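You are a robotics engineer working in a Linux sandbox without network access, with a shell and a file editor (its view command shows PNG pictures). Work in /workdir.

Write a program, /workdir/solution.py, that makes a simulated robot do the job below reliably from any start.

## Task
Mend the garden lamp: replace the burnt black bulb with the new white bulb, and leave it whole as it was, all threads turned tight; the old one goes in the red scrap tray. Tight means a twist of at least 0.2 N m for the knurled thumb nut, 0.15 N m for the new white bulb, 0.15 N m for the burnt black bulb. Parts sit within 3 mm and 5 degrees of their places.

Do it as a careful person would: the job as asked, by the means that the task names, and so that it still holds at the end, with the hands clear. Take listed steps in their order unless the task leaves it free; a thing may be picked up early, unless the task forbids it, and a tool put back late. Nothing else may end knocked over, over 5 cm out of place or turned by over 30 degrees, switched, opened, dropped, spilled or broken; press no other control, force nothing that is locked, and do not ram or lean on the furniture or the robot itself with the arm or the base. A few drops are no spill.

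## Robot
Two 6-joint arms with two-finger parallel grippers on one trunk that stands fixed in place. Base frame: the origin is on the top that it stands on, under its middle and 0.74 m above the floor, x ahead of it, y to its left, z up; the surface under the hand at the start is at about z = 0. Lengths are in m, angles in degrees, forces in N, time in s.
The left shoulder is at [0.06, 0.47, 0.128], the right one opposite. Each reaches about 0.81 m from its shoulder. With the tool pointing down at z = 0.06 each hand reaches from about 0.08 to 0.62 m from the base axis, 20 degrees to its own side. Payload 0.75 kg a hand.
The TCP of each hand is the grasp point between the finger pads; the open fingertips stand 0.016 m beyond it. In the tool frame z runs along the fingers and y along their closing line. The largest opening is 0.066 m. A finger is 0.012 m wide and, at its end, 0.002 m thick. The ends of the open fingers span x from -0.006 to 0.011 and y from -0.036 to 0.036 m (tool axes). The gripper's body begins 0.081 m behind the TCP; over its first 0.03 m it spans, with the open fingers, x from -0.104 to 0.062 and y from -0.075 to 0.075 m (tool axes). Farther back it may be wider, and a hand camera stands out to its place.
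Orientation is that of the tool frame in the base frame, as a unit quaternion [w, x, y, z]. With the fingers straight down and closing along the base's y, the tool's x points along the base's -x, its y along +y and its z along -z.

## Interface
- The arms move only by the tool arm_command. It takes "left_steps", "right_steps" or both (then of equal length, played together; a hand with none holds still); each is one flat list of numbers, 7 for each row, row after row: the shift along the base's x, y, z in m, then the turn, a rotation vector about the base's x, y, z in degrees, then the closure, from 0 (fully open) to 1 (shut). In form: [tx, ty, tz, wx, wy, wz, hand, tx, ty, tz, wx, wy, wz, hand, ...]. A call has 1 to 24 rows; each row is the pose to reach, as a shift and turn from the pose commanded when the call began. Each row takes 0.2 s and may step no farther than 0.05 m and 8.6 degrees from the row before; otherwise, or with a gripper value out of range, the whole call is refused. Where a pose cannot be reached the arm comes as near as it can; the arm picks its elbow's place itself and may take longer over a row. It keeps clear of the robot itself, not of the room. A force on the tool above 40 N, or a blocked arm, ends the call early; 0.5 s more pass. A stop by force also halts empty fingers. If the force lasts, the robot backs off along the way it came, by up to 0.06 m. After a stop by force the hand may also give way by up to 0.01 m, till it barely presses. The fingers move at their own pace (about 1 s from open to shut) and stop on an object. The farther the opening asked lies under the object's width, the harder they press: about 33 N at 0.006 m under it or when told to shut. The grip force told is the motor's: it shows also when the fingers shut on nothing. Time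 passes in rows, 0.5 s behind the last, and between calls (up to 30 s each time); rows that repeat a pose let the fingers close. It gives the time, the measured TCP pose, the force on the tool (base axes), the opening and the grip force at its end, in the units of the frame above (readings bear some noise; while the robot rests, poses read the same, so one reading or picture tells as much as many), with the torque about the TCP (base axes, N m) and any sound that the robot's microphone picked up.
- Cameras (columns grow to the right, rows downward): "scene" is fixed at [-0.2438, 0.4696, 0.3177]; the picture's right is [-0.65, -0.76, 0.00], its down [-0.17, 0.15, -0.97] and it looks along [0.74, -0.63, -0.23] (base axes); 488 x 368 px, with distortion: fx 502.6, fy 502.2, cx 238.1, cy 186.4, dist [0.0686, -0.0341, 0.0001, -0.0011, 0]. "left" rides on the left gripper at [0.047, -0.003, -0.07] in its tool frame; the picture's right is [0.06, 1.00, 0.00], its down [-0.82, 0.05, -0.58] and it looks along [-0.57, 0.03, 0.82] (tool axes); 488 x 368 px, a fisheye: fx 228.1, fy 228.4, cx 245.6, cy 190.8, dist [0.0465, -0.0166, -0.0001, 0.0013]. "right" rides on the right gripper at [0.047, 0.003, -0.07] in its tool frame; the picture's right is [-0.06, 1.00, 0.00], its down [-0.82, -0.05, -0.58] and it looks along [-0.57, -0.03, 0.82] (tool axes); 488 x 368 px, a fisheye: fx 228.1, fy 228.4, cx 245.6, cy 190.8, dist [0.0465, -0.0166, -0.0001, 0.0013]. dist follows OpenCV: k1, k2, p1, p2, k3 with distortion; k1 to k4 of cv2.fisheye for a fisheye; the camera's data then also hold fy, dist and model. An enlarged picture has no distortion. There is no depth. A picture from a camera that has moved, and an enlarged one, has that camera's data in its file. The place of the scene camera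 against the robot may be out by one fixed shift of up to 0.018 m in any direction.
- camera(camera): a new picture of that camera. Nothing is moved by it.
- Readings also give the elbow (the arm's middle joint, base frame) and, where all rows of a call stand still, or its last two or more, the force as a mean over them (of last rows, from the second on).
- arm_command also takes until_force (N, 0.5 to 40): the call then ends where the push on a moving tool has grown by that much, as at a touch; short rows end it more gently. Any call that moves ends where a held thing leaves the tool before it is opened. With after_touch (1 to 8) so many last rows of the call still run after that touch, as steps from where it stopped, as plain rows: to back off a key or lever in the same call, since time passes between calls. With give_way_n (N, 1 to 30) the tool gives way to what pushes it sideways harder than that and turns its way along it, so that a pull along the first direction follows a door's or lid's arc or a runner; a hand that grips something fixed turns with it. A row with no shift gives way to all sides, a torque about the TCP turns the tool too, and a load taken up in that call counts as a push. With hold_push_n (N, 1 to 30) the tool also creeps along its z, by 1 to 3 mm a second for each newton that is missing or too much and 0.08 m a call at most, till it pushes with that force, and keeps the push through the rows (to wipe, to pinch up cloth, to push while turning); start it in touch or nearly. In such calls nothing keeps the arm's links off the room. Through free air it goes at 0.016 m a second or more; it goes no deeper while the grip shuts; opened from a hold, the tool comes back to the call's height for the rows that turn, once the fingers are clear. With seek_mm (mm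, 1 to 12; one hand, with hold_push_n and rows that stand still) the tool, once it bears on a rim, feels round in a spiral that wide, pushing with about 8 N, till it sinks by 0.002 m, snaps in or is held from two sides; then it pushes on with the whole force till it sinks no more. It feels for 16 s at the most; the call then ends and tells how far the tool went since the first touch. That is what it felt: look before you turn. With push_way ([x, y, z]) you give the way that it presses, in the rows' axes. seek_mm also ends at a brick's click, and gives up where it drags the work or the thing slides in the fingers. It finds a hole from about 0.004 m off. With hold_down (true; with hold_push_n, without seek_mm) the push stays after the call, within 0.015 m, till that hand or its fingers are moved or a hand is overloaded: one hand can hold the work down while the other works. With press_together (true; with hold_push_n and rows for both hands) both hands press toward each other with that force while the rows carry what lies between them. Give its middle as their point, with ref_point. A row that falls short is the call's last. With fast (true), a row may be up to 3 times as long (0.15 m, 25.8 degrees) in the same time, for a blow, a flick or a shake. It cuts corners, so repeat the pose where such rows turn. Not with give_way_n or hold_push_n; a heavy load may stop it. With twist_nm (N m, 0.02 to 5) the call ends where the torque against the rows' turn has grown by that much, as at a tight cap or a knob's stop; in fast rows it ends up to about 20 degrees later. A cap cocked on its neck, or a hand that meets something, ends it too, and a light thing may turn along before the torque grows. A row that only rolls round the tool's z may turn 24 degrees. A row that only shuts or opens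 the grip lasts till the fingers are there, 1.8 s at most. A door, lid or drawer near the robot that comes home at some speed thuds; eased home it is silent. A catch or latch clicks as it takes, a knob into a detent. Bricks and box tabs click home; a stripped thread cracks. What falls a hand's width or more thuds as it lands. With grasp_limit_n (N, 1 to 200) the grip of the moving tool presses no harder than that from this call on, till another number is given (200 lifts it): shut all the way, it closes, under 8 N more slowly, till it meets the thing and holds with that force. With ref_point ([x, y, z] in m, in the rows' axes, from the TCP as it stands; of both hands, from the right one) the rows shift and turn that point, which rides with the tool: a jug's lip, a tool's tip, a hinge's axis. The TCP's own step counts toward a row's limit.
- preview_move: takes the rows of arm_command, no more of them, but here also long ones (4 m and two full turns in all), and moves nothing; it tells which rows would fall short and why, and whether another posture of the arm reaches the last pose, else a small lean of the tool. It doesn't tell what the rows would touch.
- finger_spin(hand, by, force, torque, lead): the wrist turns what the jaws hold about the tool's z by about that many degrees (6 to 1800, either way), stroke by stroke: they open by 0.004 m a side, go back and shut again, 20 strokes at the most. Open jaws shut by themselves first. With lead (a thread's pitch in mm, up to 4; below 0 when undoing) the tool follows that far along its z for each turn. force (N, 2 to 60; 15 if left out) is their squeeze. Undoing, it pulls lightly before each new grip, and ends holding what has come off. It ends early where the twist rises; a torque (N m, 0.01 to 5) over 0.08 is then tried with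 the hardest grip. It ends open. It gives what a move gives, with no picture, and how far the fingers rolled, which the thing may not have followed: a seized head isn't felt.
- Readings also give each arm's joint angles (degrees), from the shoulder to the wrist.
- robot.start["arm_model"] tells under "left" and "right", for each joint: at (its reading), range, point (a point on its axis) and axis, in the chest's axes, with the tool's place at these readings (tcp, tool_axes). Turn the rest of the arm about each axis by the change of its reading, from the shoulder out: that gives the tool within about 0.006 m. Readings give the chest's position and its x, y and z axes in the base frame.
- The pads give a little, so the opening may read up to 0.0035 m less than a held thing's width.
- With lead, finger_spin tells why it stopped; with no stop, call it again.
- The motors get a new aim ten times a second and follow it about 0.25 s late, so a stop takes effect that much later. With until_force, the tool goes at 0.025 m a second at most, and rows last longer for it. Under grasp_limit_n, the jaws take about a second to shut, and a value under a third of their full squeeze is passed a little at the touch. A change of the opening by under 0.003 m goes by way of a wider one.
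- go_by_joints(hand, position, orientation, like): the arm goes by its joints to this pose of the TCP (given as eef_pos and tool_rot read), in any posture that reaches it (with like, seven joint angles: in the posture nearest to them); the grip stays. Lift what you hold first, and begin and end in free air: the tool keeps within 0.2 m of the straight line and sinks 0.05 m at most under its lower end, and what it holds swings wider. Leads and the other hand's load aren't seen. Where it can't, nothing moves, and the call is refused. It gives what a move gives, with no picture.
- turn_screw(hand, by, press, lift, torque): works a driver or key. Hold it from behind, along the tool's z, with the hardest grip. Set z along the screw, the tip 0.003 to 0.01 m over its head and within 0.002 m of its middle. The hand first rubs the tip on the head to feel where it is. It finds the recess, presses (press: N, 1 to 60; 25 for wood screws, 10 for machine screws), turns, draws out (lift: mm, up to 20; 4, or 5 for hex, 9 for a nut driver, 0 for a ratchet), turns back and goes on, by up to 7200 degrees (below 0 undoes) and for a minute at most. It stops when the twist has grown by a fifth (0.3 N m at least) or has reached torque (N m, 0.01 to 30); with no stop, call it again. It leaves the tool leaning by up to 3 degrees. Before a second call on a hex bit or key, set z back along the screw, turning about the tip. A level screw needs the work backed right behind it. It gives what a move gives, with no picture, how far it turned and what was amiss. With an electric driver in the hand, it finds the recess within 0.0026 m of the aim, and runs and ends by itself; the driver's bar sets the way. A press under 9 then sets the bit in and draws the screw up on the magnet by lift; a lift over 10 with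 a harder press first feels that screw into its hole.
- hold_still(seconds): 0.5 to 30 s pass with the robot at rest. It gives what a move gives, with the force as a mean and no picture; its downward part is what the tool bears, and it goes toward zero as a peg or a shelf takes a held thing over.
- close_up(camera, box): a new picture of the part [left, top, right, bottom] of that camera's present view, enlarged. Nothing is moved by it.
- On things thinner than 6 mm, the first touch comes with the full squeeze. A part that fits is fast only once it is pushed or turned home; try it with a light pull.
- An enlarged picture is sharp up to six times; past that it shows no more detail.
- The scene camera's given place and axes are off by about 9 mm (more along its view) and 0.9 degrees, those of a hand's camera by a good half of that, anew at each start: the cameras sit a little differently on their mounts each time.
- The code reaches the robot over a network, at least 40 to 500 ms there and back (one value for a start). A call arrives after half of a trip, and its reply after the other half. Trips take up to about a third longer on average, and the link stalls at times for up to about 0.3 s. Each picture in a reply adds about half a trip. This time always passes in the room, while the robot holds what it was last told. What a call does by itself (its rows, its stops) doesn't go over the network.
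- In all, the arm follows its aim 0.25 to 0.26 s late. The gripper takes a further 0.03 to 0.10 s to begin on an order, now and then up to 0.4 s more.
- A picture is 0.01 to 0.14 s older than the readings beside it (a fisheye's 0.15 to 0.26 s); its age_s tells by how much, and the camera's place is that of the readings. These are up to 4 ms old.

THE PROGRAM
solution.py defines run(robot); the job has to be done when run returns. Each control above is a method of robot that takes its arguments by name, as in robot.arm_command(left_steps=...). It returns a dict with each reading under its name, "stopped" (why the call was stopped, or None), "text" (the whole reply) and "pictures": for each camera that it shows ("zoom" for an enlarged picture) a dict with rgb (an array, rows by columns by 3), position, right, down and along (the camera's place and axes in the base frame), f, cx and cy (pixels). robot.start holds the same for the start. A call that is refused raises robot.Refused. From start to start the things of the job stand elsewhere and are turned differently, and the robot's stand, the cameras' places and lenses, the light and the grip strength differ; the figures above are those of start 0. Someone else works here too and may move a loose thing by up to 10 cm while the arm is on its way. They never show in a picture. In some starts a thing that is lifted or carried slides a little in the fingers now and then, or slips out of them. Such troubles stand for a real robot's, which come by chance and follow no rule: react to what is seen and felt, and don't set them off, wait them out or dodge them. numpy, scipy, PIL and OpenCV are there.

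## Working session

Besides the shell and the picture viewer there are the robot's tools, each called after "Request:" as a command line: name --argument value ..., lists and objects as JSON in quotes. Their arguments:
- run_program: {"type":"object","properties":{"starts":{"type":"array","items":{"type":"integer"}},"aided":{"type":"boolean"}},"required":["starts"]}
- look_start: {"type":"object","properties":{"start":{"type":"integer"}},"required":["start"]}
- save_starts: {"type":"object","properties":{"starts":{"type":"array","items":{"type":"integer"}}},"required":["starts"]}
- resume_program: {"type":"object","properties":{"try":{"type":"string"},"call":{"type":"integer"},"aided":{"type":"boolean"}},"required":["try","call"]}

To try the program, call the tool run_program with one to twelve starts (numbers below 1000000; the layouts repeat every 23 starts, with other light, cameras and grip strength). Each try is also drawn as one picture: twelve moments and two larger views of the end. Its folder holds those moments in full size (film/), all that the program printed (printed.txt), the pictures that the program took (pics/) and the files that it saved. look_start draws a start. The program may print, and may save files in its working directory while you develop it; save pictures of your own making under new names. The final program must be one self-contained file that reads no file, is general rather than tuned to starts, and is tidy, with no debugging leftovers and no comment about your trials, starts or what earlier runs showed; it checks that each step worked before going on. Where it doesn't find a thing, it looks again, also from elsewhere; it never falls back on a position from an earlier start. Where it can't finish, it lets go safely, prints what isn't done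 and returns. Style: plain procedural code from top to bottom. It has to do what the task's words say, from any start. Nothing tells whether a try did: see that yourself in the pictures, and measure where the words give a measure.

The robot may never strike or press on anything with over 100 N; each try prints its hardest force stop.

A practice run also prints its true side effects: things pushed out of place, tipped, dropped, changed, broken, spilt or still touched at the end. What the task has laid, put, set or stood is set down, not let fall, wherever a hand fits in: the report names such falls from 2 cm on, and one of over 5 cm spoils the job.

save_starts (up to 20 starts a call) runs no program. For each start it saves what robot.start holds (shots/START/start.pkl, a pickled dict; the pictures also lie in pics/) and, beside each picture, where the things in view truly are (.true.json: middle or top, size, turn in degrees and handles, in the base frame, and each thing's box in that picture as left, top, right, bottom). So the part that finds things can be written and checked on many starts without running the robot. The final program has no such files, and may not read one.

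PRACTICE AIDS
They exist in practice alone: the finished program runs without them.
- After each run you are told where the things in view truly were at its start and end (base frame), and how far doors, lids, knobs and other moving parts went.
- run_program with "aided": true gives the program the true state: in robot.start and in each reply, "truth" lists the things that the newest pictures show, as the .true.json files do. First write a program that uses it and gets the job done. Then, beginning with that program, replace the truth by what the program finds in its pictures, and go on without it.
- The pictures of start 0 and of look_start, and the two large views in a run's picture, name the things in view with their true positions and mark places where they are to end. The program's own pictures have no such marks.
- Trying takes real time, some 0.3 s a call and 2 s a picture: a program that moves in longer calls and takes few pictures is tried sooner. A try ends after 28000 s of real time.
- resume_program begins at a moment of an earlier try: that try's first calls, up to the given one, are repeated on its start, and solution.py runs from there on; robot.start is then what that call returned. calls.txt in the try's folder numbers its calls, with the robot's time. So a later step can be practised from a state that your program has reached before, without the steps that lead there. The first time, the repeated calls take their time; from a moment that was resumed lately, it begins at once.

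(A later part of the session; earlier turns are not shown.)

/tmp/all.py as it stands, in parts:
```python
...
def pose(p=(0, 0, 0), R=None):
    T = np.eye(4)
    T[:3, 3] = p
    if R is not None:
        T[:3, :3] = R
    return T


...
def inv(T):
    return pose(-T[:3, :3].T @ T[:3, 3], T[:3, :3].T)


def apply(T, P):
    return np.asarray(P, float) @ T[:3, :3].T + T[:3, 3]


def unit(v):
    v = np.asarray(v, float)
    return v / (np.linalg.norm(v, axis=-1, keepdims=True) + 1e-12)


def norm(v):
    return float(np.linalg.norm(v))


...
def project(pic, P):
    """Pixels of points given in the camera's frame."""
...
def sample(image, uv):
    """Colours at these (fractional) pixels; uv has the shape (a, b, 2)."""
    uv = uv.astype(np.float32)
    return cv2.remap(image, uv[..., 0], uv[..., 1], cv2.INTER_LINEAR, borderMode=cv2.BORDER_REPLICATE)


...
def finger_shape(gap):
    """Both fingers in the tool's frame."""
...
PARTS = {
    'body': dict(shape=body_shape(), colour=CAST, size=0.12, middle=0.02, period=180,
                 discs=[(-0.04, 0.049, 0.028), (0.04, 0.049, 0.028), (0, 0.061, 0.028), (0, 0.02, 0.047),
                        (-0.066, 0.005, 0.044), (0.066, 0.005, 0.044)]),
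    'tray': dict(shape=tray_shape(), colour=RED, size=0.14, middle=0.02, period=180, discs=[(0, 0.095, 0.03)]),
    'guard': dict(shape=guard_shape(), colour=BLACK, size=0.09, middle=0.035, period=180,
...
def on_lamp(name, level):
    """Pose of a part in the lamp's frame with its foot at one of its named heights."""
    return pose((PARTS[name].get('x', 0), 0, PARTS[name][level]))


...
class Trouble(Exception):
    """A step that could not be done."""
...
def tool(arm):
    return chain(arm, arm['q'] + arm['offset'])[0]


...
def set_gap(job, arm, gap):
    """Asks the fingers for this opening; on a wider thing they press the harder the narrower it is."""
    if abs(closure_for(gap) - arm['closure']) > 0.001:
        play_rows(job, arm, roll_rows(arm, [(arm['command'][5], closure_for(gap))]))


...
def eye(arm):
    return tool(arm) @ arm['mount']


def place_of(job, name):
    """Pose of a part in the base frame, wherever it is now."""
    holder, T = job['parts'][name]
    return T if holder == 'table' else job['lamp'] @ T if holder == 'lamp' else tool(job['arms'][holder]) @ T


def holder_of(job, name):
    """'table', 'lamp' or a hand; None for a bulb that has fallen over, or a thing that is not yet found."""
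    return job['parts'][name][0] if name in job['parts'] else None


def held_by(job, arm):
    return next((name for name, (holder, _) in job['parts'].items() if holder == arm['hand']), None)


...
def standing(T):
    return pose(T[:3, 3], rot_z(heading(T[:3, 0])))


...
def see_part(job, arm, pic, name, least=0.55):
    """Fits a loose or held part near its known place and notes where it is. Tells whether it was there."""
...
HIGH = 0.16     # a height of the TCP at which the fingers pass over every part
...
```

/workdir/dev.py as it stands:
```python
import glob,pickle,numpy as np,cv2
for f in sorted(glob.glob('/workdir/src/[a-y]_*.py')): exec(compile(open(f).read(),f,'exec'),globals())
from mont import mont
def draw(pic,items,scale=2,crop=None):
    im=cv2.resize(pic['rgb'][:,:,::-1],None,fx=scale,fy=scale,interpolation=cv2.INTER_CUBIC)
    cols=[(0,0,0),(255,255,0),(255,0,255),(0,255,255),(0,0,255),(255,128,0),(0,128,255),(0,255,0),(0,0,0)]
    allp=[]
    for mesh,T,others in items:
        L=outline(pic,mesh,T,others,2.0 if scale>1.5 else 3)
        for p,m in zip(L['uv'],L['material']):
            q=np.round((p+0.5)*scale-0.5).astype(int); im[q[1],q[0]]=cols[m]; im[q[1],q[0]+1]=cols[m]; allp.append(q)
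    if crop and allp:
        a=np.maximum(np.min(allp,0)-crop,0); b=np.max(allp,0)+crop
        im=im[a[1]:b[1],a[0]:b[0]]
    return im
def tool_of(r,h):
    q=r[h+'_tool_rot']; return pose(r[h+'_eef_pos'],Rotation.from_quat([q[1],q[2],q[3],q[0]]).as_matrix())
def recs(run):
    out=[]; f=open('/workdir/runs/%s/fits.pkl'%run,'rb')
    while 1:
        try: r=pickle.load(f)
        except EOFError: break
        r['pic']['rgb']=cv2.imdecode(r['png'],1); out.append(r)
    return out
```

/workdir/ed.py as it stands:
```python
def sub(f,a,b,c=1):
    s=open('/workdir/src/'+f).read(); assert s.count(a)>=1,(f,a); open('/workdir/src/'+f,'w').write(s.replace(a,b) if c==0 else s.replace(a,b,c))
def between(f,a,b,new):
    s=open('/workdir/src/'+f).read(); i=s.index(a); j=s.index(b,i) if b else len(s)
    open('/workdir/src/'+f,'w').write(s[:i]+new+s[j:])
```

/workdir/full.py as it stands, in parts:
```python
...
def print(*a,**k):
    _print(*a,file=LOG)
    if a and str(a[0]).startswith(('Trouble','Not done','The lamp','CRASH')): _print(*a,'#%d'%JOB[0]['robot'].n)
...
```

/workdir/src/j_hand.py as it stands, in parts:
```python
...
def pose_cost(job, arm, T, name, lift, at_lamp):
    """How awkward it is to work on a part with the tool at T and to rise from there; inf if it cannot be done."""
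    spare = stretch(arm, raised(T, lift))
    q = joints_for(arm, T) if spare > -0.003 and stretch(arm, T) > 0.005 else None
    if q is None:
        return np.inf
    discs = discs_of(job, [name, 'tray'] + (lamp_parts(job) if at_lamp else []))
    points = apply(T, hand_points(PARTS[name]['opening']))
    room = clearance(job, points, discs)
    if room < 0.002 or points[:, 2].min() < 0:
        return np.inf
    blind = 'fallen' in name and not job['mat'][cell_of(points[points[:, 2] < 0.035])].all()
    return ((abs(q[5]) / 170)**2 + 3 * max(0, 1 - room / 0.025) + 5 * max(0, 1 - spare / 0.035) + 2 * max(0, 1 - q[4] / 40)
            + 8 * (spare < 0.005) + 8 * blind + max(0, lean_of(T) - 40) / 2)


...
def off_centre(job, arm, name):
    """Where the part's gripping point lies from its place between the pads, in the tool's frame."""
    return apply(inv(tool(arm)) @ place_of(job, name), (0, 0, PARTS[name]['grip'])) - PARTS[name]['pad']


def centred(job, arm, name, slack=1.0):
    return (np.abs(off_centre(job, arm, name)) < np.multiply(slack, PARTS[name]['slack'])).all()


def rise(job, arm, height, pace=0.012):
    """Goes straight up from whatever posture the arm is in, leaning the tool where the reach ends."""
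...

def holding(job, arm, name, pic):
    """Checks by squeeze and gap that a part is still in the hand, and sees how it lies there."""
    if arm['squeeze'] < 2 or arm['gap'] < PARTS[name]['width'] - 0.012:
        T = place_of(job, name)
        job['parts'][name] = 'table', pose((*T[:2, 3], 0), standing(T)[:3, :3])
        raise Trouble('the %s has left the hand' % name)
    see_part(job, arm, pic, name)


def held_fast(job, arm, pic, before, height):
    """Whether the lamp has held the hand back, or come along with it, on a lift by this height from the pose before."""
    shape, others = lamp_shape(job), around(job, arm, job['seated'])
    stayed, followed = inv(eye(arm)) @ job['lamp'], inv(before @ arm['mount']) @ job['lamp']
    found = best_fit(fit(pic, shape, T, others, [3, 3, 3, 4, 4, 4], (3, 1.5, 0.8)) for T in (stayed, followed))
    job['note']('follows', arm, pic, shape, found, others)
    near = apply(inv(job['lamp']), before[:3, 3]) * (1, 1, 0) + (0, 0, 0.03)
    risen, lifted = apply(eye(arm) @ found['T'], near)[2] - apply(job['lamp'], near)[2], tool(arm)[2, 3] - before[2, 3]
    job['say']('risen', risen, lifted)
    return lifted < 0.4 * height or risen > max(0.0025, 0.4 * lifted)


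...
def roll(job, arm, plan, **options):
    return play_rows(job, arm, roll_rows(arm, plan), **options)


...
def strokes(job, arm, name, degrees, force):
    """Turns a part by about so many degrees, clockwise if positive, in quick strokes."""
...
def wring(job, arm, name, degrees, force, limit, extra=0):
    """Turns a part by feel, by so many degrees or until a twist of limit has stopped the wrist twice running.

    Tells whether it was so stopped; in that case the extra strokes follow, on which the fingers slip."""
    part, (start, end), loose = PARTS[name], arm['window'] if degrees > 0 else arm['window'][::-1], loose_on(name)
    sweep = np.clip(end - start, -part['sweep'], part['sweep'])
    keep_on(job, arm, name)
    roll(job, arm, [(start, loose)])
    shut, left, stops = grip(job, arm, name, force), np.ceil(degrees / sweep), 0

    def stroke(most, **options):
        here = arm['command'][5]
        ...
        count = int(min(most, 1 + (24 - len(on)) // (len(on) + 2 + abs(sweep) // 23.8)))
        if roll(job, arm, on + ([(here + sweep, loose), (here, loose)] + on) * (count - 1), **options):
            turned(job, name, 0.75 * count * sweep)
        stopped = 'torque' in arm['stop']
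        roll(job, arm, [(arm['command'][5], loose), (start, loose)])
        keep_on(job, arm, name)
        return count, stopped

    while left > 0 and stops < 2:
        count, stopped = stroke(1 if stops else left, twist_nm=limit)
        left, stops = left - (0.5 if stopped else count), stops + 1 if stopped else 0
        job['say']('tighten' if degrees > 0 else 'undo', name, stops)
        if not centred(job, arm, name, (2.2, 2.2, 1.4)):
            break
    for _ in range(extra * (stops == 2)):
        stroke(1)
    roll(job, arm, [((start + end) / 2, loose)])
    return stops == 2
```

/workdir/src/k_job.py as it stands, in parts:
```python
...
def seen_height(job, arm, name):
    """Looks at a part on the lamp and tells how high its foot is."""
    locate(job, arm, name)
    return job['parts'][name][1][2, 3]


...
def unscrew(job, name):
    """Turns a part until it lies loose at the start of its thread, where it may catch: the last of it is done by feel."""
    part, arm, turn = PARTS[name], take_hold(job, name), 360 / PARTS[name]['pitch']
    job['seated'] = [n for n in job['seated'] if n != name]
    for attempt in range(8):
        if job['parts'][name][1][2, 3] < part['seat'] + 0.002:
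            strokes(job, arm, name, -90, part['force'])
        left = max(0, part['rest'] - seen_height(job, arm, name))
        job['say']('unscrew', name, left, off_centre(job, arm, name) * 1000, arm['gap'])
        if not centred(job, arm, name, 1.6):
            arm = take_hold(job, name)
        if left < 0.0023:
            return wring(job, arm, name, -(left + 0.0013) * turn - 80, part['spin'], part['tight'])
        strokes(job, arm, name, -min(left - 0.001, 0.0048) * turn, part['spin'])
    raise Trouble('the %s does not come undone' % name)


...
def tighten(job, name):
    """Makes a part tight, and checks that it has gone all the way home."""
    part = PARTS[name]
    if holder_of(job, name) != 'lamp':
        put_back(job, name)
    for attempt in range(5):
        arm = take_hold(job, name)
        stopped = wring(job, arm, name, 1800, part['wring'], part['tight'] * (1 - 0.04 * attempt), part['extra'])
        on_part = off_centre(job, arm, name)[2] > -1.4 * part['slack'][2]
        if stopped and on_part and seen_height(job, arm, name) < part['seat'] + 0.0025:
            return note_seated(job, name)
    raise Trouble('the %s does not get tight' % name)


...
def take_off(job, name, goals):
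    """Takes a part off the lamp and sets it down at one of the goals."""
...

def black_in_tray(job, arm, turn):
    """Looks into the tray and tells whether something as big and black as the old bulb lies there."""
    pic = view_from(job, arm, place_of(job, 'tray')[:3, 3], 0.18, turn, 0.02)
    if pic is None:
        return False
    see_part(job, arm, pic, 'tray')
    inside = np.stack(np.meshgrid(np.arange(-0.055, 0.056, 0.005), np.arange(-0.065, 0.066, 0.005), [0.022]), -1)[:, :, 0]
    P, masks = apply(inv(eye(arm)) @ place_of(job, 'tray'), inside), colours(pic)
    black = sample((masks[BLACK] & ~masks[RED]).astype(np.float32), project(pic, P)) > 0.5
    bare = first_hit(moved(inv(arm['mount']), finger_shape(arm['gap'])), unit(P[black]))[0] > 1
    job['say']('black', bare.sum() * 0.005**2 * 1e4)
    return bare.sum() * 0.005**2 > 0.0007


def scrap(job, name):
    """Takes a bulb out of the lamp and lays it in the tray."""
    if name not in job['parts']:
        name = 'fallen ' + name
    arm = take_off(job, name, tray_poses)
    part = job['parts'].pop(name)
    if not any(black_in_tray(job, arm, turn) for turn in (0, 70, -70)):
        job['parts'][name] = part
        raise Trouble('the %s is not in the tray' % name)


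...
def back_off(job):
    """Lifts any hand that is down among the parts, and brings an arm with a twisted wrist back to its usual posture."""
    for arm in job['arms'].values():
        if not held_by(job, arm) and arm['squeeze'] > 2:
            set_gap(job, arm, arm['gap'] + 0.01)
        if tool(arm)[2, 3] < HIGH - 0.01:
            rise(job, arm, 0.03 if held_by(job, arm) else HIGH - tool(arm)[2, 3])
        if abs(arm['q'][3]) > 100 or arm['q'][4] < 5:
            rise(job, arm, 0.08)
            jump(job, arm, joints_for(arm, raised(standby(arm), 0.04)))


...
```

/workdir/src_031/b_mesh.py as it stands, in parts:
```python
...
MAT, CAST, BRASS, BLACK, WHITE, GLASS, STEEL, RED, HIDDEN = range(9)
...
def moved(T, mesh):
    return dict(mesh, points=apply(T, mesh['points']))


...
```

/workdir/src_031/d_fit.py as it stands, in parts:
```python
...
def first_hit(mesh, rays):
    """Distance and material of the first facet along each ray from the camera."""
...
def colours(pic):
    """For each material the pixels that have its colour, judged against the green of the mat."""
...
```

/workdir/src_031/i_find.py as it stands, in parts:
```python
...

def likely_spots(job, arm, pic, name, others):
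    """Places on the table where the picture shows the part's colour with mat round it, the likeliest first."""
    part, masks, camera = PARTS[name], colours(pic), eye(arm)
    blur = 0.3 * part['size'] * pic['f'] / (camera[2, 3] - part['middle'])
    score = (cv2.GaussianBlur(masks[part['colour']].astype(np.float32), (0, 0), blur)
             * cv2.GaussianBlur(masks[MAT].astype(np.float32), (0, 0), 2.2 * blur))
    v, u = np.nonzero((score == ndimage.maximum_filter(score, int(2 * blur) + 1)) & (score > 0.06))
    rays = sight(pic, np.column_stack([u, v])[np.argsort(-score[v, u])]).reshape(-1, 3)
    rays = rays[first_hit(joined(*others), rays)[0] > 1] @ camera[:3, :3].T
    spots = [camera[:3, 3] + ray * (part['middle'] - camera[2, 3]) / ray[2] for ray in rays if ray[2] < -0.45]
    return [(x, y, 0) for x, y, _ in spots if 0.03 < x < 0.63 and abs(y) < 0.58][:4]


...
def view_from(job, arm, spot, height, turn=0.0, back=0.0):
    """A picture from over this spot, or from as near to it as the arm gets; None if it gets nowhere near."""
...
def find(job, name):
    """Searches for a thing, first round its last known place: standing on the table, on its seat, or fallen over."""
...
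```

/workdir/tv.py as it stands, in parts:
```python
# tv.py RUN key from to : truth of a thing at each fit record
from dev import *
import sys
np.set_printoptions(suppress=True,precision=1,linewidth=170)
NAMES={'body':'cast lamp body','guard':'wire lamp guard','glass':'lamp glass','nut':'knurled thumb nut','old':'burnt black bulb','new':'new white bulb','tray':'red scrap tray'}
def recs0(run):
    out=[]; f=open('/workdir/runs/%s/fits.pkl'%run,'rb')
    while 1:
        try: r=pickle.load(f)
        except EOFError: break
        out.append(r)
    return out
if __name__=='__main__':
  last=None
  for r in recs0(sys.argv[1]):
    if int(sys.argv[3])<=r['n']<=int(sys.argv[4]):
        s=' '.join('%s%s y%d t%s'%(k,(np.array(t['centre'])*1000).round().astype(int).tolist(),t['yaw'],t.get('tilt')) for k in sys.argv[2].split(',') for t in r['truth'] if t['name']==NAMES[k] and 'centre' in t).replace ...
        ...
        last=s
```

```bash
cd /workdir && grep -v "lower\|fit #\|saved\|keep" runs/035_start50/log.txt | awk '/DONE take the nut a/{f=1;next} /DONE take the nut b/{exit} f{print}' | cut -c1-110 | grep -v "undo" ; python3 tv.py 035_start50 nut,body 130 330 | sed 's/nut\[1[0-9][0-9][^n]*t0 //' | cut -c1-130
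```

```text
   unscrew nut b 0.0043 [ 0.4 -0.7 -1.3] 0.0329 #163 t287
   unscrew nut b 0.0012 [-0.7 -0.4  2. ] 0.0326 #179 t330
   risen 0.0058 0.0061 #199 t356
   unscrew nut b 0.0008 [ 0.2 -0.4 -1.9] 0.0363 #205 t361
   risen 0.0021 0.0021 #226 t388
   unscrew nut b 0.0004 [-0.7 -0.4 -1.4] 0.0363 #231 t392
   risen 0.004 0.0043 #257 t436
Trouble while trying to take the nut b off: the nut b does not come off
BACK body:lamp[303.6,-87.0,-0.2] y-70 guard:lamp[303.6,-87.0,28.8] y-70 glass:lamp[303.6,-87.0,20.8] y-70 nut 
   unscrew nut b 0 [-0.7 -0.5  0.3] 0.0363 #274 t453
   risen 0.0001 0.0065 #319 t527
   risen 0.0 0.0068 #320 t527
   set_down nut b -0.0009 #332 t541
133 r nut a 0.85 tcp [420, -178, 17] nut[286,-34,40] y-71 t0 nut[420,-182,8] y146 t0 body[314,-94,24] y-71 t0
163 l lamp 0.89 tcp [286, -33, 53] nut[286,-34,41] y12 t0 nut[420,-182,8] y146 t0 body[314,-94,24] y-71 t0
179 l lamp 0.90 tcp [285, -33, 59] nut[286,-34,44] y10 t0 nut[420,-182,8] y146 t0 body[314,-93,24] y-71 t0
189 l lamp 0.87 tcp [286, -34, 60] nut[286,-34,44] y122 t0 nut[420,-182,8] y146 t0 body[314,-93,24] y-71 t0
199 l follows 0.90 tcp [284, -31, 61] nut[284,-33,50] y123 t3 nut[420,-182,8] y146 t0 body[312,-91,26] y-70 t3
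204 l lamp 0.88 tcp [284, -30, 56] nut[284,-31,44] y124 t0 nut[420,-182,8] y146 t0 body[312,-90,24] y-70 t0
215 l lamp 0.87 tcp [285, -31, 63] nut[284,-31,44] y-114 t0 nut[420,-182,8] y146 t0 body[312,-90,24] y-70 t0
226 l follows 0.88 tcp [282, -27, 59] nut[283,-29,46] y-114 t1 nut[420,-182,8] y146 t0 body[311,-88,25] y-70 t1
230 l lamp 0.85 tcp [282, -27, 57] nut[283,-29,44] y-115 t0 nut[420,-182,8] y146 t0 body[311,-88,24] y-70 t0
245 l lamp 0.86 tcp [282, -27, 63] nut[283,-29,45] y-118 t0 nut[420,-182,8] y146 t0 body[311,-88,24] y-70 t0
257 l follows 0.89 tcp [281, -24, 63] nut[282,-27,49] y-117 t2 nut[420,-182,8] y146 t0 body[310,-86,26] y-70 t2
263 l lamp 0.92 tcp [280, -24, 158] nut[282,-26,45] y-116 t0 nut[420,-182,8] y146 t0 body[310,-85,24] y-70 t0
291 l lamp 0.88 tcp [280, -21, 58] nut[282,-26,46] y84 t0 nut[420,-182,8] y146 t0 body[310,-85,24] y-70 t0
319 l follows 0.85 tcp [279, -21, 66] nut[280,-24,53] y82 t1 nut[420,-182,8] y146 t0 body[310,-85,24] y-70 t0
324 l nut b 0.81 tcp [321, 81, 61] nut[323,77,49] y97 t3 nut[420,-182,8] y146 t0 body[310,-85,24] y-70 t0
```

```bash
cd /workdir && python3 tv.py 035_start58 nut,body 625 790 | cut -c1-130; sed -n '790,806p' runs/035_start58/calls.txt | cut -c1-150; python3 tv.py 035_start48 nut,body 640 722 | cut -c1-130; python3 tv.py 035_start51 nut,body 690 800 | cut -c1-130
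```

```text
625 r lamp 0.77 tcp [366, -46, 56] nut[367,-42,46] y28 t0 nut[179,-122,8] y46 t0 body[320,-88,24] y-141 t0
654 r lamp 0.80 tcp [369, -42, 58] nut[367,-42,42] y-19 t0 nut[179,-122,8] y46 t0 body[320,-88,24] y-141 t0
679 r lamp 0.80 tcp [367, -44, 55] nut[367,-42,40] y-155 t0 nut[179,-122,8] y46 t0 body[320,-88,24] y-142 t0
695 r nut b 0.85 tcp [180, -120, 32] nut[367,-42,40] y-155 t0 nut[179,-123,20] y47 t0 body[320,-88,24] y-142 t0
698 r lamp 0.93 tcp [265, -125, 81] nut[367,-42,40] y-155 t0 nut[263,-126,69] y-16 t0 body[320,-88,24] y-142 t0
703 r lamp 0.90 tcp [266, -123, 68] nut[367,-42,40] y-155 t0 nut[264,-124,57] y-17 t0 body[320,-88,24] y-142 t0
708 r lamp 0.88 tcp [266, -123, 57] nut[367,-42,40] y-155 t0 nut[264,-124,46] y-12 t0 body[320,-88,24] y-142 t0
734 r lamp 0.86 tcp [266, -124, 57] nut[367,-42,40] y-155 t0 nut[264,-124,43] y-133 t0 body[320,-88,24] y-142 t0
769 r lamp 0.92 tcp [265, -124, 56] nut[367,-42,40] y-154 t0 nut[264,-124,41] y-72 t0 body[320,-88,24] y-142 t0
790 1572.7 s camera
791 1575.1 s arm_command
792 1576.2 s arm_command
793 1577.7 s arm_command
794 1579.3 s arm_command
795 1580.4 s go_by_joints
796 1582.0 s arm_command
797 1583.8 s arm_command
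798 1584.9 s go_by_joints
799 1586.4 s arm_command
800 1587.7 s arm_command
801 1590.1 s arm_command
802 1591.8 s arm_command
803 1594.3 s arm_command
804 1596.0 s arm_command
805 1597.1 s arm_command
806 1597.6 s camera
640 l lamp 0.80 tcp [218, -22, 55] nut[218,-19,46] y-40 t0 nut[230,-150,42] y125 t0 body[230,-83,24] y-85 t0
670 l lamp 0.78 tcp [217, -23, 59] nut[218,-19,42] y165 t0 nut[230,-150,42] y125 t0 body[230,-83,24] y-85 t0
684 l lamp 0.80 tcp [219, -22, 56] nut[218,-18,40] y17 t0 nut[230,-150,42] y125 t0 body[230,-83,24] y-85 t0
716 l lamp 0.80 tcp [219, -22, 54] nut[218,-18,40] y-25 t0 nut[230,-150,42] y125 t0 body[230,-83,24] y-85 t0
694 l nut b 1.00 tcp [363, 128, 160] nut[359,130,8] y-178 t0 nut[304,-67,42] y0 t0 body[306,0,24] y-86 t0
706 l nut b 0.86 tcp [357, 131, 29] nut[358,130,18] y-179 t0 nut[304,-67,42] y0 t0 body[306,0,24] y-86 t0
709 l lamp 0.78 tcp [291, 66, 87] nut[294,66,75] y114 t0 nut[304,-67,42] y0 t0 body[306,0,24] y-86 t0
715 l lamp 0.76 tcp [292, 67, 65] nut[294,67,54] y113 t1 nut[304,-67,42] y0 t0 body[306,0,24] y-86 t0
720 l lamp 0.84 tcp [292, 65, 58] nut[295,65,46] y113 t0 nut[304,-67,42] y0 t0 body[306,0,24] y-86 t0
748 l lamp 0.83 tcp [293, 64, 57] nut[295,65,42] y31 t0 nut[304,-67,42] y0 t0 body[306,0,24] y-86 t0
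761 l lamp 0.87 tcp [292, 63, 56] nut[295,65,40] y-97 t0 nut[304,-67,42] y0 t0 body[306,0,24] y-86 t0
782 l lamp 0.86 tcp [292, 64, 56] nut[295,65,40] y117 t0 nut[304,-67,42] y0 t0 body[306,0,24] y-86 t0
```

```bash
cd /workdir && cat > t27.py <<'EOF'
# total turn (mod 360) of each part from lying on its thread to the end
from tv import *
out={'nut':[],'new':[]}
for run in sys.argv[1:]:
    R=recs0(run)
    for name in ('nut a','nut b','new bulb'):
        seq=[]
        for r in R:
            if 'new bulb' not in r['parts'] or name not in r['parts'] or r['parts'][name][0]!='lamp' or 'old bulb' in r['parts']: continue
            b=[t for t in r['truth'] if t['name']==NAMES['body'] and 'centre' in t]; p=apply(r['lamp'],on_lamp(name,'seat')[:3,3])
            o=[t for t in r['truth'] if t['name']==NAMES[name[:3]] and 'centre' in t and norm(t['centre'][:2]-p[:2])<0.012]
            if b and o: seq.append((o[0]['centre'][2],o[0]['yaw']-b[0]['yaw']))
        if seq and seq[0][0]-seq[-1][0]>0.004: out[name[:3]].append((round((seq[0][1]-seq[-1][1])%360),run[:3]+'.'+run[9:]+name[-1]))
for k,v in out.items(): print(k,' '.join('%d(%s)'%x for x in sorted(v)))
EOF
python3 t27.py $(cd runs; ls -d 031_* 032_* 035_*)
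```

```text
nut 60(035.58b) 140(031.2a) 141(032.8a) 149(032.32a) 150(035.46a) 155(032.36a) 156(032.41a) 161(032.42a) 171(031.20a) 176(035.49a) 181(035.58a) 185(032.38a) 189(031.5a) 193(031.14a) 193(035.47a) 197(035.57a) 205(031.11a) 215(035.51a) 220(031.22a) 220(031.4a) 223(031.21a) 229(031.16a) 236(031.3a) 239(032.30a) 239(035.63a) 240(035.48a) 241(035.64a) 243(035.59a) 248(031.1a) 260(032.33a) 263(032.29a) 278(032.29b) 283(031.3b) 283(032.8b) 285(031.20b) 285(031.21b) 288(032.33b) 289(035.57b) 290(032.32b) 291(031.11b) 295(035.47b) 303(032.42b) 327(031.5b) 329(035.46b) 329(035.49b) 329(035.63b) 330(035.64b) 332(032.36b) 334(031.4b) 340(032.30b) 340(032.41b) 341(031.1b) 344(031.14b) 345(035.59b) 346(031.16b) 347(035.48b) 350(031.22b) 353(031.2b) 357(035.51b) 358(032.38b)
new 173(035.63b) 173(035.64b) 175(032.40b) 175(035.53b) 176(032.35b) 177(031.4b) 177(035.49b) 178(031.14b) 178(031.22b) 178(032.32b) 179(031.11b) 179(031.16b) 179(032.23b) 179(035.58b) 180(031.2b) 180(035.50b) 188(032.41b) 189(035.59b) 191(032.36b) 191(035.48b) 192(031.5b) 192(032.38b) 192(032.42b) 192(035.47b) 193(031.3b) 193(032.29b) 193(032.30b) 193(035.46b) 193(035.51b) 194(032.8b) 195(031.1b) 195(032.33b) 205(031.20b) 253(031.21b) 256(035.57b)
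```

```bash
cd /workdir && cat > e.py <<'EOF'
from ed import sub, between
between('j_hand.py','def holding(','def held_fast(','''def has_dropped(job, arm, name):
    """Whether squeeze and gap show that a part has left the hand; if so, it is searched for."""
    if arm['squeeze'] > 2 and arm['gap'] > PARTS[name]['width'] - 0.012:
        return False
    T = place_of(job, name)
    job['parts'][name] = 'table', pose((*T[:2, 3], 0), standing(T)[:3, :3])
    set_gap(job, arm, PARTS[name]['opening'])
    rise(job, arm, max(0.01, HIGH - tool(arm)[2, 3]))
    find(job, name)
    return True


def holding(job, arm, name, pic):
    """Checks that a part is still in the hand, and sees how it lies there."""
    if has_dropped(job, arm, name):
        raise Trouble('the %s has left the hand' % name)
    see_part(job, arm, pic, name)


''')
sub('j_hand.py',"if room < 0.002 or points[:, 2].min() < 0:","if room < 0.002 or points[:, 2].min() < min(0, place_of(job, name if name in job['parts'] else 'body')[2, 3]):")
sub('j_hand.py','''    Tells whether it was so stopped; in that case the extra strokes follow, on which the fingers slip."""''','''    After such stops come the extra strokes, on which the fingers slip. Gives 'done', 'stopped' or 'strayed'."""''')
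sub('j_hand.py','''    while left > 0 and stops < 2:
        count, stopped = stroke(1 if stops else left, twist_nm=limit)
        left, stops = left - (0.5 if stopped else count), stops + 1 if stopped else 0
        job['say']('tighten' if degrees > 0 else 'undo', name, stops)
        if not centred(job, arm, name, (2.2, 2.2, 1.4)):
            break
    for _ in range(extra * (stops == 2)):
        stroke(1)
    roll(job, arm, [((start + end) / 2, loose)])
    return stops == 2
''','''    def on_part():
        return (np.abs(off_centre(job, arm, name) - (0, 0, 0.001)) < np.multiply((2.2, 2.2, 1.8), part['slack'])).all()

    while left > 0 and stops < 2 and on_part():
        count, stopped = stroke(1 if stops else left, twist_nm=limit)
        left, stops = left - (0.5 if stopped else count), stops + 1 if stopped else 0
        job['say']('tighten' if degrees > 0 else 'undo', name, stops)
    for _ in range(extra * (stops == 2)):
        stroke(1)
    roll(job, arm, [(arm['command'][5], loose), ((start + end) / 2, loose)])
    return 'strayed' if not on_part() else 'stopped' if stops == 2 else 'done'
''')
sub('k_job.py','''        if left < 0.0023:
            return wring(job, arm, name, -(left + 0.0013) * turn - 80, part['spin'], part['tight'])
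        strokes(job, arm, name, -min(left - 0.001, 0.0048) * turn, part['spin'])
''','''        if left > 0.0023:
            strokes(job, arm, name, -min(left - 0.001, 0.0048) * turn, part['spin'])
        elif wring(job, arm, name, -(left + 0.0013) * turn - 80, part['spin'], part['tight']) != 'strayed':
            return
''')
sub('k_job.py','''        stopped = wring(job, arm, name, 1800, part['wring'], part['tight'] * (1 - 0.04 * attempt), part['extra'])
        on_part = off_centre(job, arm, name)[2] > -1.4 * part['slack'][2]
        if stopped and on_part and seen_height(job, arm, name) < part['seat'] + 0.0025:
''','''        end = wring(job, arm, name, 1800, part['wring'], part['tight'] * (1 - 0.03 * attempt), part['extra'])
        if end == 'stopped' and seen_height(job, arm, name) < part['seat'] + 0.0025:
''')
sub('k_job.py','''    if name not in job['parts']:
        name = 'fallen ' + name
    arm = take_off(job, name, tray_poses)
    part = job['parts'].pop(name)
    if not any(black_in_tray(job, arm, turn) for turn in (0, 70, -70)):
        job['parts'][name] = part
        raise Trouble('the %s is not in the tray' % name)
''','''    if name not in job['parts']:
        name = 'fallen ' + name
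    if holder_of(job, name) != 'table' or not in_tray(job, name):
        take_off(job, name, tray_poses)
        if not in_tray(job, name):
            raise Trouble('the %s is not in the tray' % name)
    del job['parts'][name]
''')
between('k_job.py','def black_in_tray(','def scrap(','''def in_tray(job, name):
    """Looks into the tray from several sides and tells whether something as big and black as the old bulb lies there."""
    inside = np.stack(np.meshgrid(np.arange(-0.055, 0.056, 0.005), np.arange(-0.065, 0.066, 0.005), [0.022]), -1)[:, :, 0]
    spot = place_of(job, 'tray')[:3, 3]
    arm = min(job['arms'].values(), key=lambda arm: norm(tool(arm)[:3, 3] - spot))
    for turn in (0, 70, -70):
        pic = view_from(job, arm, spot, 0.18, turn, 0.02)
        if pic is not None and see_part(job, arm, pic, 'tray'):
            P, masks = apply(inv(eye(arm)) @ place_of(job, 'tray'), inside), colours(pic)
            black = sample((masks[BLACK] & ~masks[RED]).astype(np.float32), project(pic, P)) > 0.5
            bare = first_hit(moved(inv(arm['mount']), finger_shape(arm['gap'])), unit(P[black]))[0] > 1
            job['say']('black', bare.sum() * 0.005**2 * 1e4)
            if bare.sum() * 0.005**2 > 0.0007:
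                return True
    return False


''')
sub('k_job.py',"def in_tray(job, name):","def bulb_in_tray(job):")
sub('k_job.py',"in_tray(job, name)","bulb_in_tray(job)",0)
sub('k_job.py','''    """Lifts any hand that is down among the parts, and brings an arm with a twisted wrist back to its usual posture."""
    for arm in job['arms'].values():
        if not held_by''','''    """Lifts any hand that is down among the parts, and brings an arm with a twisted wrist back to its usual posture."""
    for arm in job['arms'].values():
        if held_by(job, arm):
            has_dropped(job, arm, held_by(job, arm))
        if not held_by''')
sub('i_find.py','def likely_spots(job, arm,','def likely_spots(arm,')
sub('i_find.py','likely_spots(job, arm,','likely_spots(arm,')
EOF
python3 e.py && grep -h "fit #.* tray" runs/035_*/log.txt runs/032_*/log.txt | awk '{printf "%s ",$(NF-1)}' | fold -w 200; cat src/d_fit.py src/b_mesh.py
```

```text
0.99 1.00 1.00 0.98 1.00 1.00 0.99 1.00 1.00 0.97 1.00 1.00 0.99 1.00 1.00 0.98 1.00 1.00 0.97 0.99 1.00 0.99 1.00 1.00 0.99 1.00 1.00 0.93 1.00 1.00 1.00 1.00 1.00 1.00 1.00 1.00 0.99 1.00 1.00 0.96 
1.00 0.99 0.95 1.00 0.99 0.94 1.00 1.00 0.96 1.00 1.00 0.99 1.00 1.00 0.99 1.00 1.00 1.00 1.00 1.00 1.00 1.00 1.00 0.98 1.00 1.00 0.99 1.00 1.00 0.97 1.00 0.99 

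# ---------------------------------------------------------------- fitting shapes to a picture

def facets(mesh):
    corners = mesh['points'][mesh['quads']]
    normal = np.cross(corners[:, 2] - corners[:, 0], corners[:, 3] - corners[:, 1])
    return corners, normal, np.einsum('ij,ij->i', normal, corners[:, 0]) < 0


def first_hit(mesh, rays):
    """Distance and material of the first facet along each ray from the camera."""
    corners, normal, front = facets(mesh)
    keep = front & (np.linalg.norm(normal, axis=1) > 1e-9)
    corners, normal, material = corners[keep], normal[keep], mesh['material'][keep]
    distance, found = np.full(len(rays), 9.0), np.full(len(rays), MAT)
    inside = np.ones((len(rays), len(corners)), bool)
    for k in range(4):
        inside &= rays.astype(np.float32) @ unit(np.cross(corners[:, k - 1], corners[:, k])).T.astype(np.float32) <= 0
    ray, facet = np.nonzero(inside)
    far = np.einsum('ij,ij->i', normal[facet], corners[facet, 0]) / np.einsum('ij,ij->i', normal[facet], rays[ray])
    order = np.argsort(-far)
    distance[ray[order]], found[ray[order]] = far[order], material[facet[order]]
    return distance, found


def outline(pic, mesh, T, others, spacing=2.5):
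    """Visible outline points of a mesh at the pose T in the camera's frame, among other meshes."""
    seen = moved(T, mesh)
    front = facets(seen)[2]
    edges = mesh['edges']
    edges = edges[(front[edges[:, 2]] != front[edges[:, 3]]) & (mesh['material'][edges[:, 2]] != HIDDEN)]
    a, b = seen['points'][edges[:, 0]], seen['points'][edges[:, 1]]
    length = np.minimum(np.linalg.norm(project(pic, a) - project(pic, b), axis=1), 400)
    total = np.cumsum(length)
    at = np.arange(spacing / 2, total[-1], spacing)
    which = np.searchsorted(total, at)
    t = (1 - (total[which] - at) / length[which])[:, None]
    edges, a, b = edges[which], a[which], b[which]
    P = a + t * (b - a)
    out = unit(np.cross(a, b)) * np.where(front[edges[:, 2]], 1, -1)[:, None]
    far = np.linalg.norm(P, axis=1)
    scene = joined(seen, *others)
    distance, behind = first_hit(scene, unit(unit(P) + out * 0.8 / pic['f']))
    inner, own = first_hit(scene, unit(unit(P) - out * 0.8 / pic['f']))
    material = mesh['material'][edges[:, 2]]
    uv = project(pic, P)
    h, w = pic['rgb'].shape[:2]
    ok = (distance > far - 0.0012) & (behind != material) & (behind != HIDDEN)
    ok &= (own == material) & (inner > far - 0.008)
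    ok &= (uv[:, 0] > 4) & (uv[:, 0] < w - 5) & (uv[:, 1] > 4) & (uv[:, 1] < h - 5) & (P[:, 2] > 0.55 * far)
    along = unit(project(pic, P + 1e-4 * unit(b - a)) - uv)
    normal = np.column_stack([along[:, 1], -along[:, 0]])
    normal *= np.sign(np.sum(normal * (project(pic, P + 1e-4 * out) - uv), axis=1))[:, None]
    tint = TINT[material] - np.where((material == GLASS)[:, None], 0, TINT[behind])
    return {'P': apply(inv(T), P[ok]), 'uv': uv[ok], 'normal': normal[ok], 'tint': tint[ok],
            'material': material[ok], 'edge': edges[ok, :2], 't': t[ok]}


def edge_strength(pic, line, reach):
    """How strongly the expected colour step shows along each normal, in half-pixel steps."""
    image = pic.setdefault('float', pic['rgb'].astype(np.float32))
    steps = np.arange(-reach - 1.5, reach + 1.6, 0.5)
    normal = line['normal'][:, None]
    uv = line['uv'][:, None] + steps[None, :, None] * normal
    along = normal[..., ::-1] * [1, -1]
    colour = sum(sample(image, uv + k * along) for k in (-1, 0, 1)) / 3
    value = ndimage.gaussian_filter1d(np.einsum('ijk,ik->ij', colour, line['tint']), 1.0, axis=1)
    return steps[2:-2], value[:, :-4] - value[:, 4:]


def edge_peaks(pic, line, reach):
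    """Offsets of the colour steps along each normal, and a weight from 0 to 1 for each."""
    steps, e = edge_strength(pic, line, reach)
    left, mid, right = e[:, :-2], e[:, 1:-1], e[:, 2:]
    peak = (mid > left) & (mid >= right) & (mid > 0)
    offset = steps[1:-1] + 0.25 * (right - left) / np.maximum(2 * mid - left - right, 1e-6) * peak
    weight = peak * mid**2 / (mid**2 + 6.0**2) * mid / (0.5 * mid + 0.5 * mid.max(1, keepdims=True) + 1e-6)
    return offset, weight


def nudged(T, step):
    return T @ pose(step[3:], rot(step[:3]))


def jacobian(pic, T, line):
    base = project(pic, apply(T, line['P']))
    columns = [project(pic, apply(nudged(T, 1e-5 * e), line['P'])) - base for e in np.eye(6)]
    return np.einsum('kij,ij->ik', np.array(columns), line['normal']) / 1e-5


def fit(pic, mesh, T, others, sigma, widths=(6, 3, 1.5, 0.8), prior=None):
    """Pose of a mesh in the camera's frame that lays its outline on the picture's edges.

    sigma tells how far it may lie from the prior: three turns (degrees) and three shifts (mm) in its own axes.
    Gives the pose, the share of the outline that was found, that share with each material counting alike (even),
    the number of outline points and the pose's information."""
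    prior = T if prior is None else prior
    stiffness = 1 / np.r_[np.radians(sigma[:3]), np.array(sigma[3:]) / 1000]**2
    for width in widths:
        line = outline(pic, mesh, T, others)
        count = len(line['P'])
        if count < 12:
            return {'T': T, 'share': 0.0, 'even': 0.0, 'count': count}
        offset, weight = edge_peaks(pic, line, 2.5 * width + 2)
        J = jacobian(pic, T, line)
        away = inv(prior) @ T
        away = np.r_[rotvec(away), away[:3, :3].T @ away[:3, 3]]
        step = np.zeros(6)
        for _ in range(8):
            near = weight * np.exp(-0.5 * ((offset - (J @ step)[:, None]) / width)**2)
            total = near.sum(1)
            aim = (near * offset).sum(1) / (total + 1e-9)
            trust = total / (total + 0.25) / (4 * width**2)
            info = J.T @ (J * trust[:, None])
            step = np.linalg.solve(info + np.diag(stiffness), J.T @ (trust * aim) - stiffness * away)
        T = nudged(T, step)
    found = ((weight > 0.3) & (np.abs(offset - (J @ step)[:, None]) < 1.2)).any(1)
    shares = [found[line['material'] == m].mean() for m in np.flatnonzero(np.bincount(line['material']) > 5)]
    return {'T': T, 'share': found.mean(), 'even': np.mean(shares + [found.mean()]), 'count': count, 'info': info}


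def best_fit(fits, measure='share'):
    return max(fits, key=lambda found: found[measure] * found['count'] / (found['count'] + 10))


def slide(pic, mesh, T, others, reach):
    """Shifts a mesh across the view by up to reach pixels to where its outline matches best. Gives that match and the pose."""
    line = outline(pic, mesh, T, others, 4.0)
    if len(line['P']) < 12:
        return 0.0, T
    centre = apply(T, line['P'].mean(0))
    u = unit(np.cross([0, 1, 0], centre))
    v = unit(np.cross(centre, u))
    grid = np.arange(-reach, reach + 0.1, 2.0) / pic['f']
    turns = np.array([a * u + b * v for a in grid for b in grid])
    P = apply(T, line['P'])
    uv = project(pic, P[None] + np.cross(turns[:, None], P[None]))
    soft = pic.setdefault('soft', cv2.GaussianBlur(pic['rgb'].astype(np.float32), (0, 0), 1.2))
    change = sample(soft, uv - 2 * line['normal']) - sample(soft, uv + 2 * line['normal'])
    score = np.tanh(np.einsum('ijk,jk->ij', change, line['tint']) / 15).mean(1)
    return score.max(), pose(np.cross(turns[np.argmax(score)], centre)) @ T


def colours(pic):
    """For each material the pixels that have its colour, judged against the green of the mat."""
    r, g, b = np.moveaxis(cv2.GaussianBlur(pic['rgb'].astype(np.float32), (0, 0), 1.0) + 1, -1, 0)
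    green = (g > 1.07 * r) & (g > 1.12 * b) & (g > 50)
    red, blue, light = [v / (np.median(v[green]) if green.sum() > 500 else usual)
                        for v, usual in ((r / g, 0.85), (b / g, 0.81), (g, 125))]
    mat = (abs(red - 1) < 0.07) & (abs(blue - 1) < 0.07) & (light > 0.4)
    cast = (blue > 1.18) & (blue > 1.1 * red) & (light > 0.35) & (light < 1.3)
    grey = (red > 1.08) & (red < 1.5) & (blue > 1.05) & ~cast
    return {MAT: mat, CAST: cast, BRASS: (red > 1.35) & (red < 2.1) & (blue < 0.75) & (light > 0.4),
            RED: (red > 1.9) & (blue > 0.85), WHITE: grey & (light > 1.05),
            BLACK: (light < 0.35) | grey & (light < 0.8), GLASS: ~mat & (blue > 1) & (light > 0.8)}


# ---------------------------------------------------------------- shapes

MAT, CAST, BRASS, BLACK, WHITE, GLASS, STEEL, RED, HIDDEN = range(9)
# For each material, the mix of red, green and blue in which it stands out.
TINT = np.array([[0, 0, 0], [0, -1, 1], [.6, 0, -.6], [-.33, -.33, -.33], [.3, 0, .3],
                 [.6, -.6, .6], [.6, -1, .6], [.6, -.6, 0], [0, 0, 0]], np.float32)


def solid(grid, material):
    """A closed surface from rings of points; each ring joins the next, the last the first."""
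    m, n = grid.shape[:2]
    index = np.arange(m * n).reshape(m, n)
    beside, above = np.roll(index, -1, 1), np.roll(index, -1, 0)
    quads = np.stack([index, beside, np.roll(beside, -1, 0), above], -1).reshape(-1, 4)
    edges = np.concatenate([np.stack([index, beside, index, np.roll(index, 1, 0)], -1).reshape(-1, 4),
                            np.stack([above, index, index, np.roll(index, 1, 1)], -1).reshape(-1, 4)])
    return {'points': grid.reshape(-1, 3), 'quads': quads, 'edges': edges, 'material': np.full(m * n, material)}


def joined(*meshes):
    first = np.cumsum([0] + [len(m['points']) for m in meshes])
    return {key: np.concatenate([m[key] + (f if key in ('quads', 'edges') else 0) for m, f in zip(meshes, first)])
            for key in meshes[0]}


def moved(T, mesh):
    return dict(mesh, points=apply(T, mesh['points']))


def lathe(profile, material, n=32, x=0.0, stretch=0.0, hollow=False):
    """A turned part from its (radius, height) outline in mm, drawn out along x by stretch."""
    if not hollow:
        profile = [(0.01, profile[0][1])] + list(profile) + [(0.01, profile[-1][1])]
    angle, shift = np.arange(n) * 2 * np.pi / n, 0.0
    if stretch:
        half = np.linspace(-np.pi / 2, np.pi / 2, n // 2 + 1)
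        angle, shift = np.r_[half, half + np.pi], np.repeat([stretch, -stretch], len(half))
    rings = [np.column_stack([x + shift + r * np.cos(angle), r * np.sin(angle), z + 0 * angle]) for r, z in profile]
    return solid(np.array(rings) / 1000, material)


def loft(rings, material):
    """A solid through these cross-sections (mm), each counter-clockwise seen from the next."""
    rings = np.array(rings, float)
    caps = [r.mean(0) + (r - r.mean(0)) * 1e-3 for r in (rings[0], rings[-1])]
    return solid(np.concatenate([[caps[0]], rings, [caps[1]]]) / 1000, material)


def slab(x0, x1, y0, y1, z0, z1, material):
    return loft([[(x0, y0, z), (x1, y0, z), (x1, y1, z), (x0, y1, z)] for z in (z0, z1)], material)


def wire(path, side, radius, material):
    """A round wire along a plane path (mm); side is the normal of that plane."""
    path = np.array(path, float)
    across = np.cross(unit(np.gradient(path, axis=0)), side)
    angle = np.arange(8)[:, None] * np.pi / 4
    return loft([p + radius * (np.cos(angle) * side + np.sin(angle) * a) for p, a in zip(path, across)], material)
```

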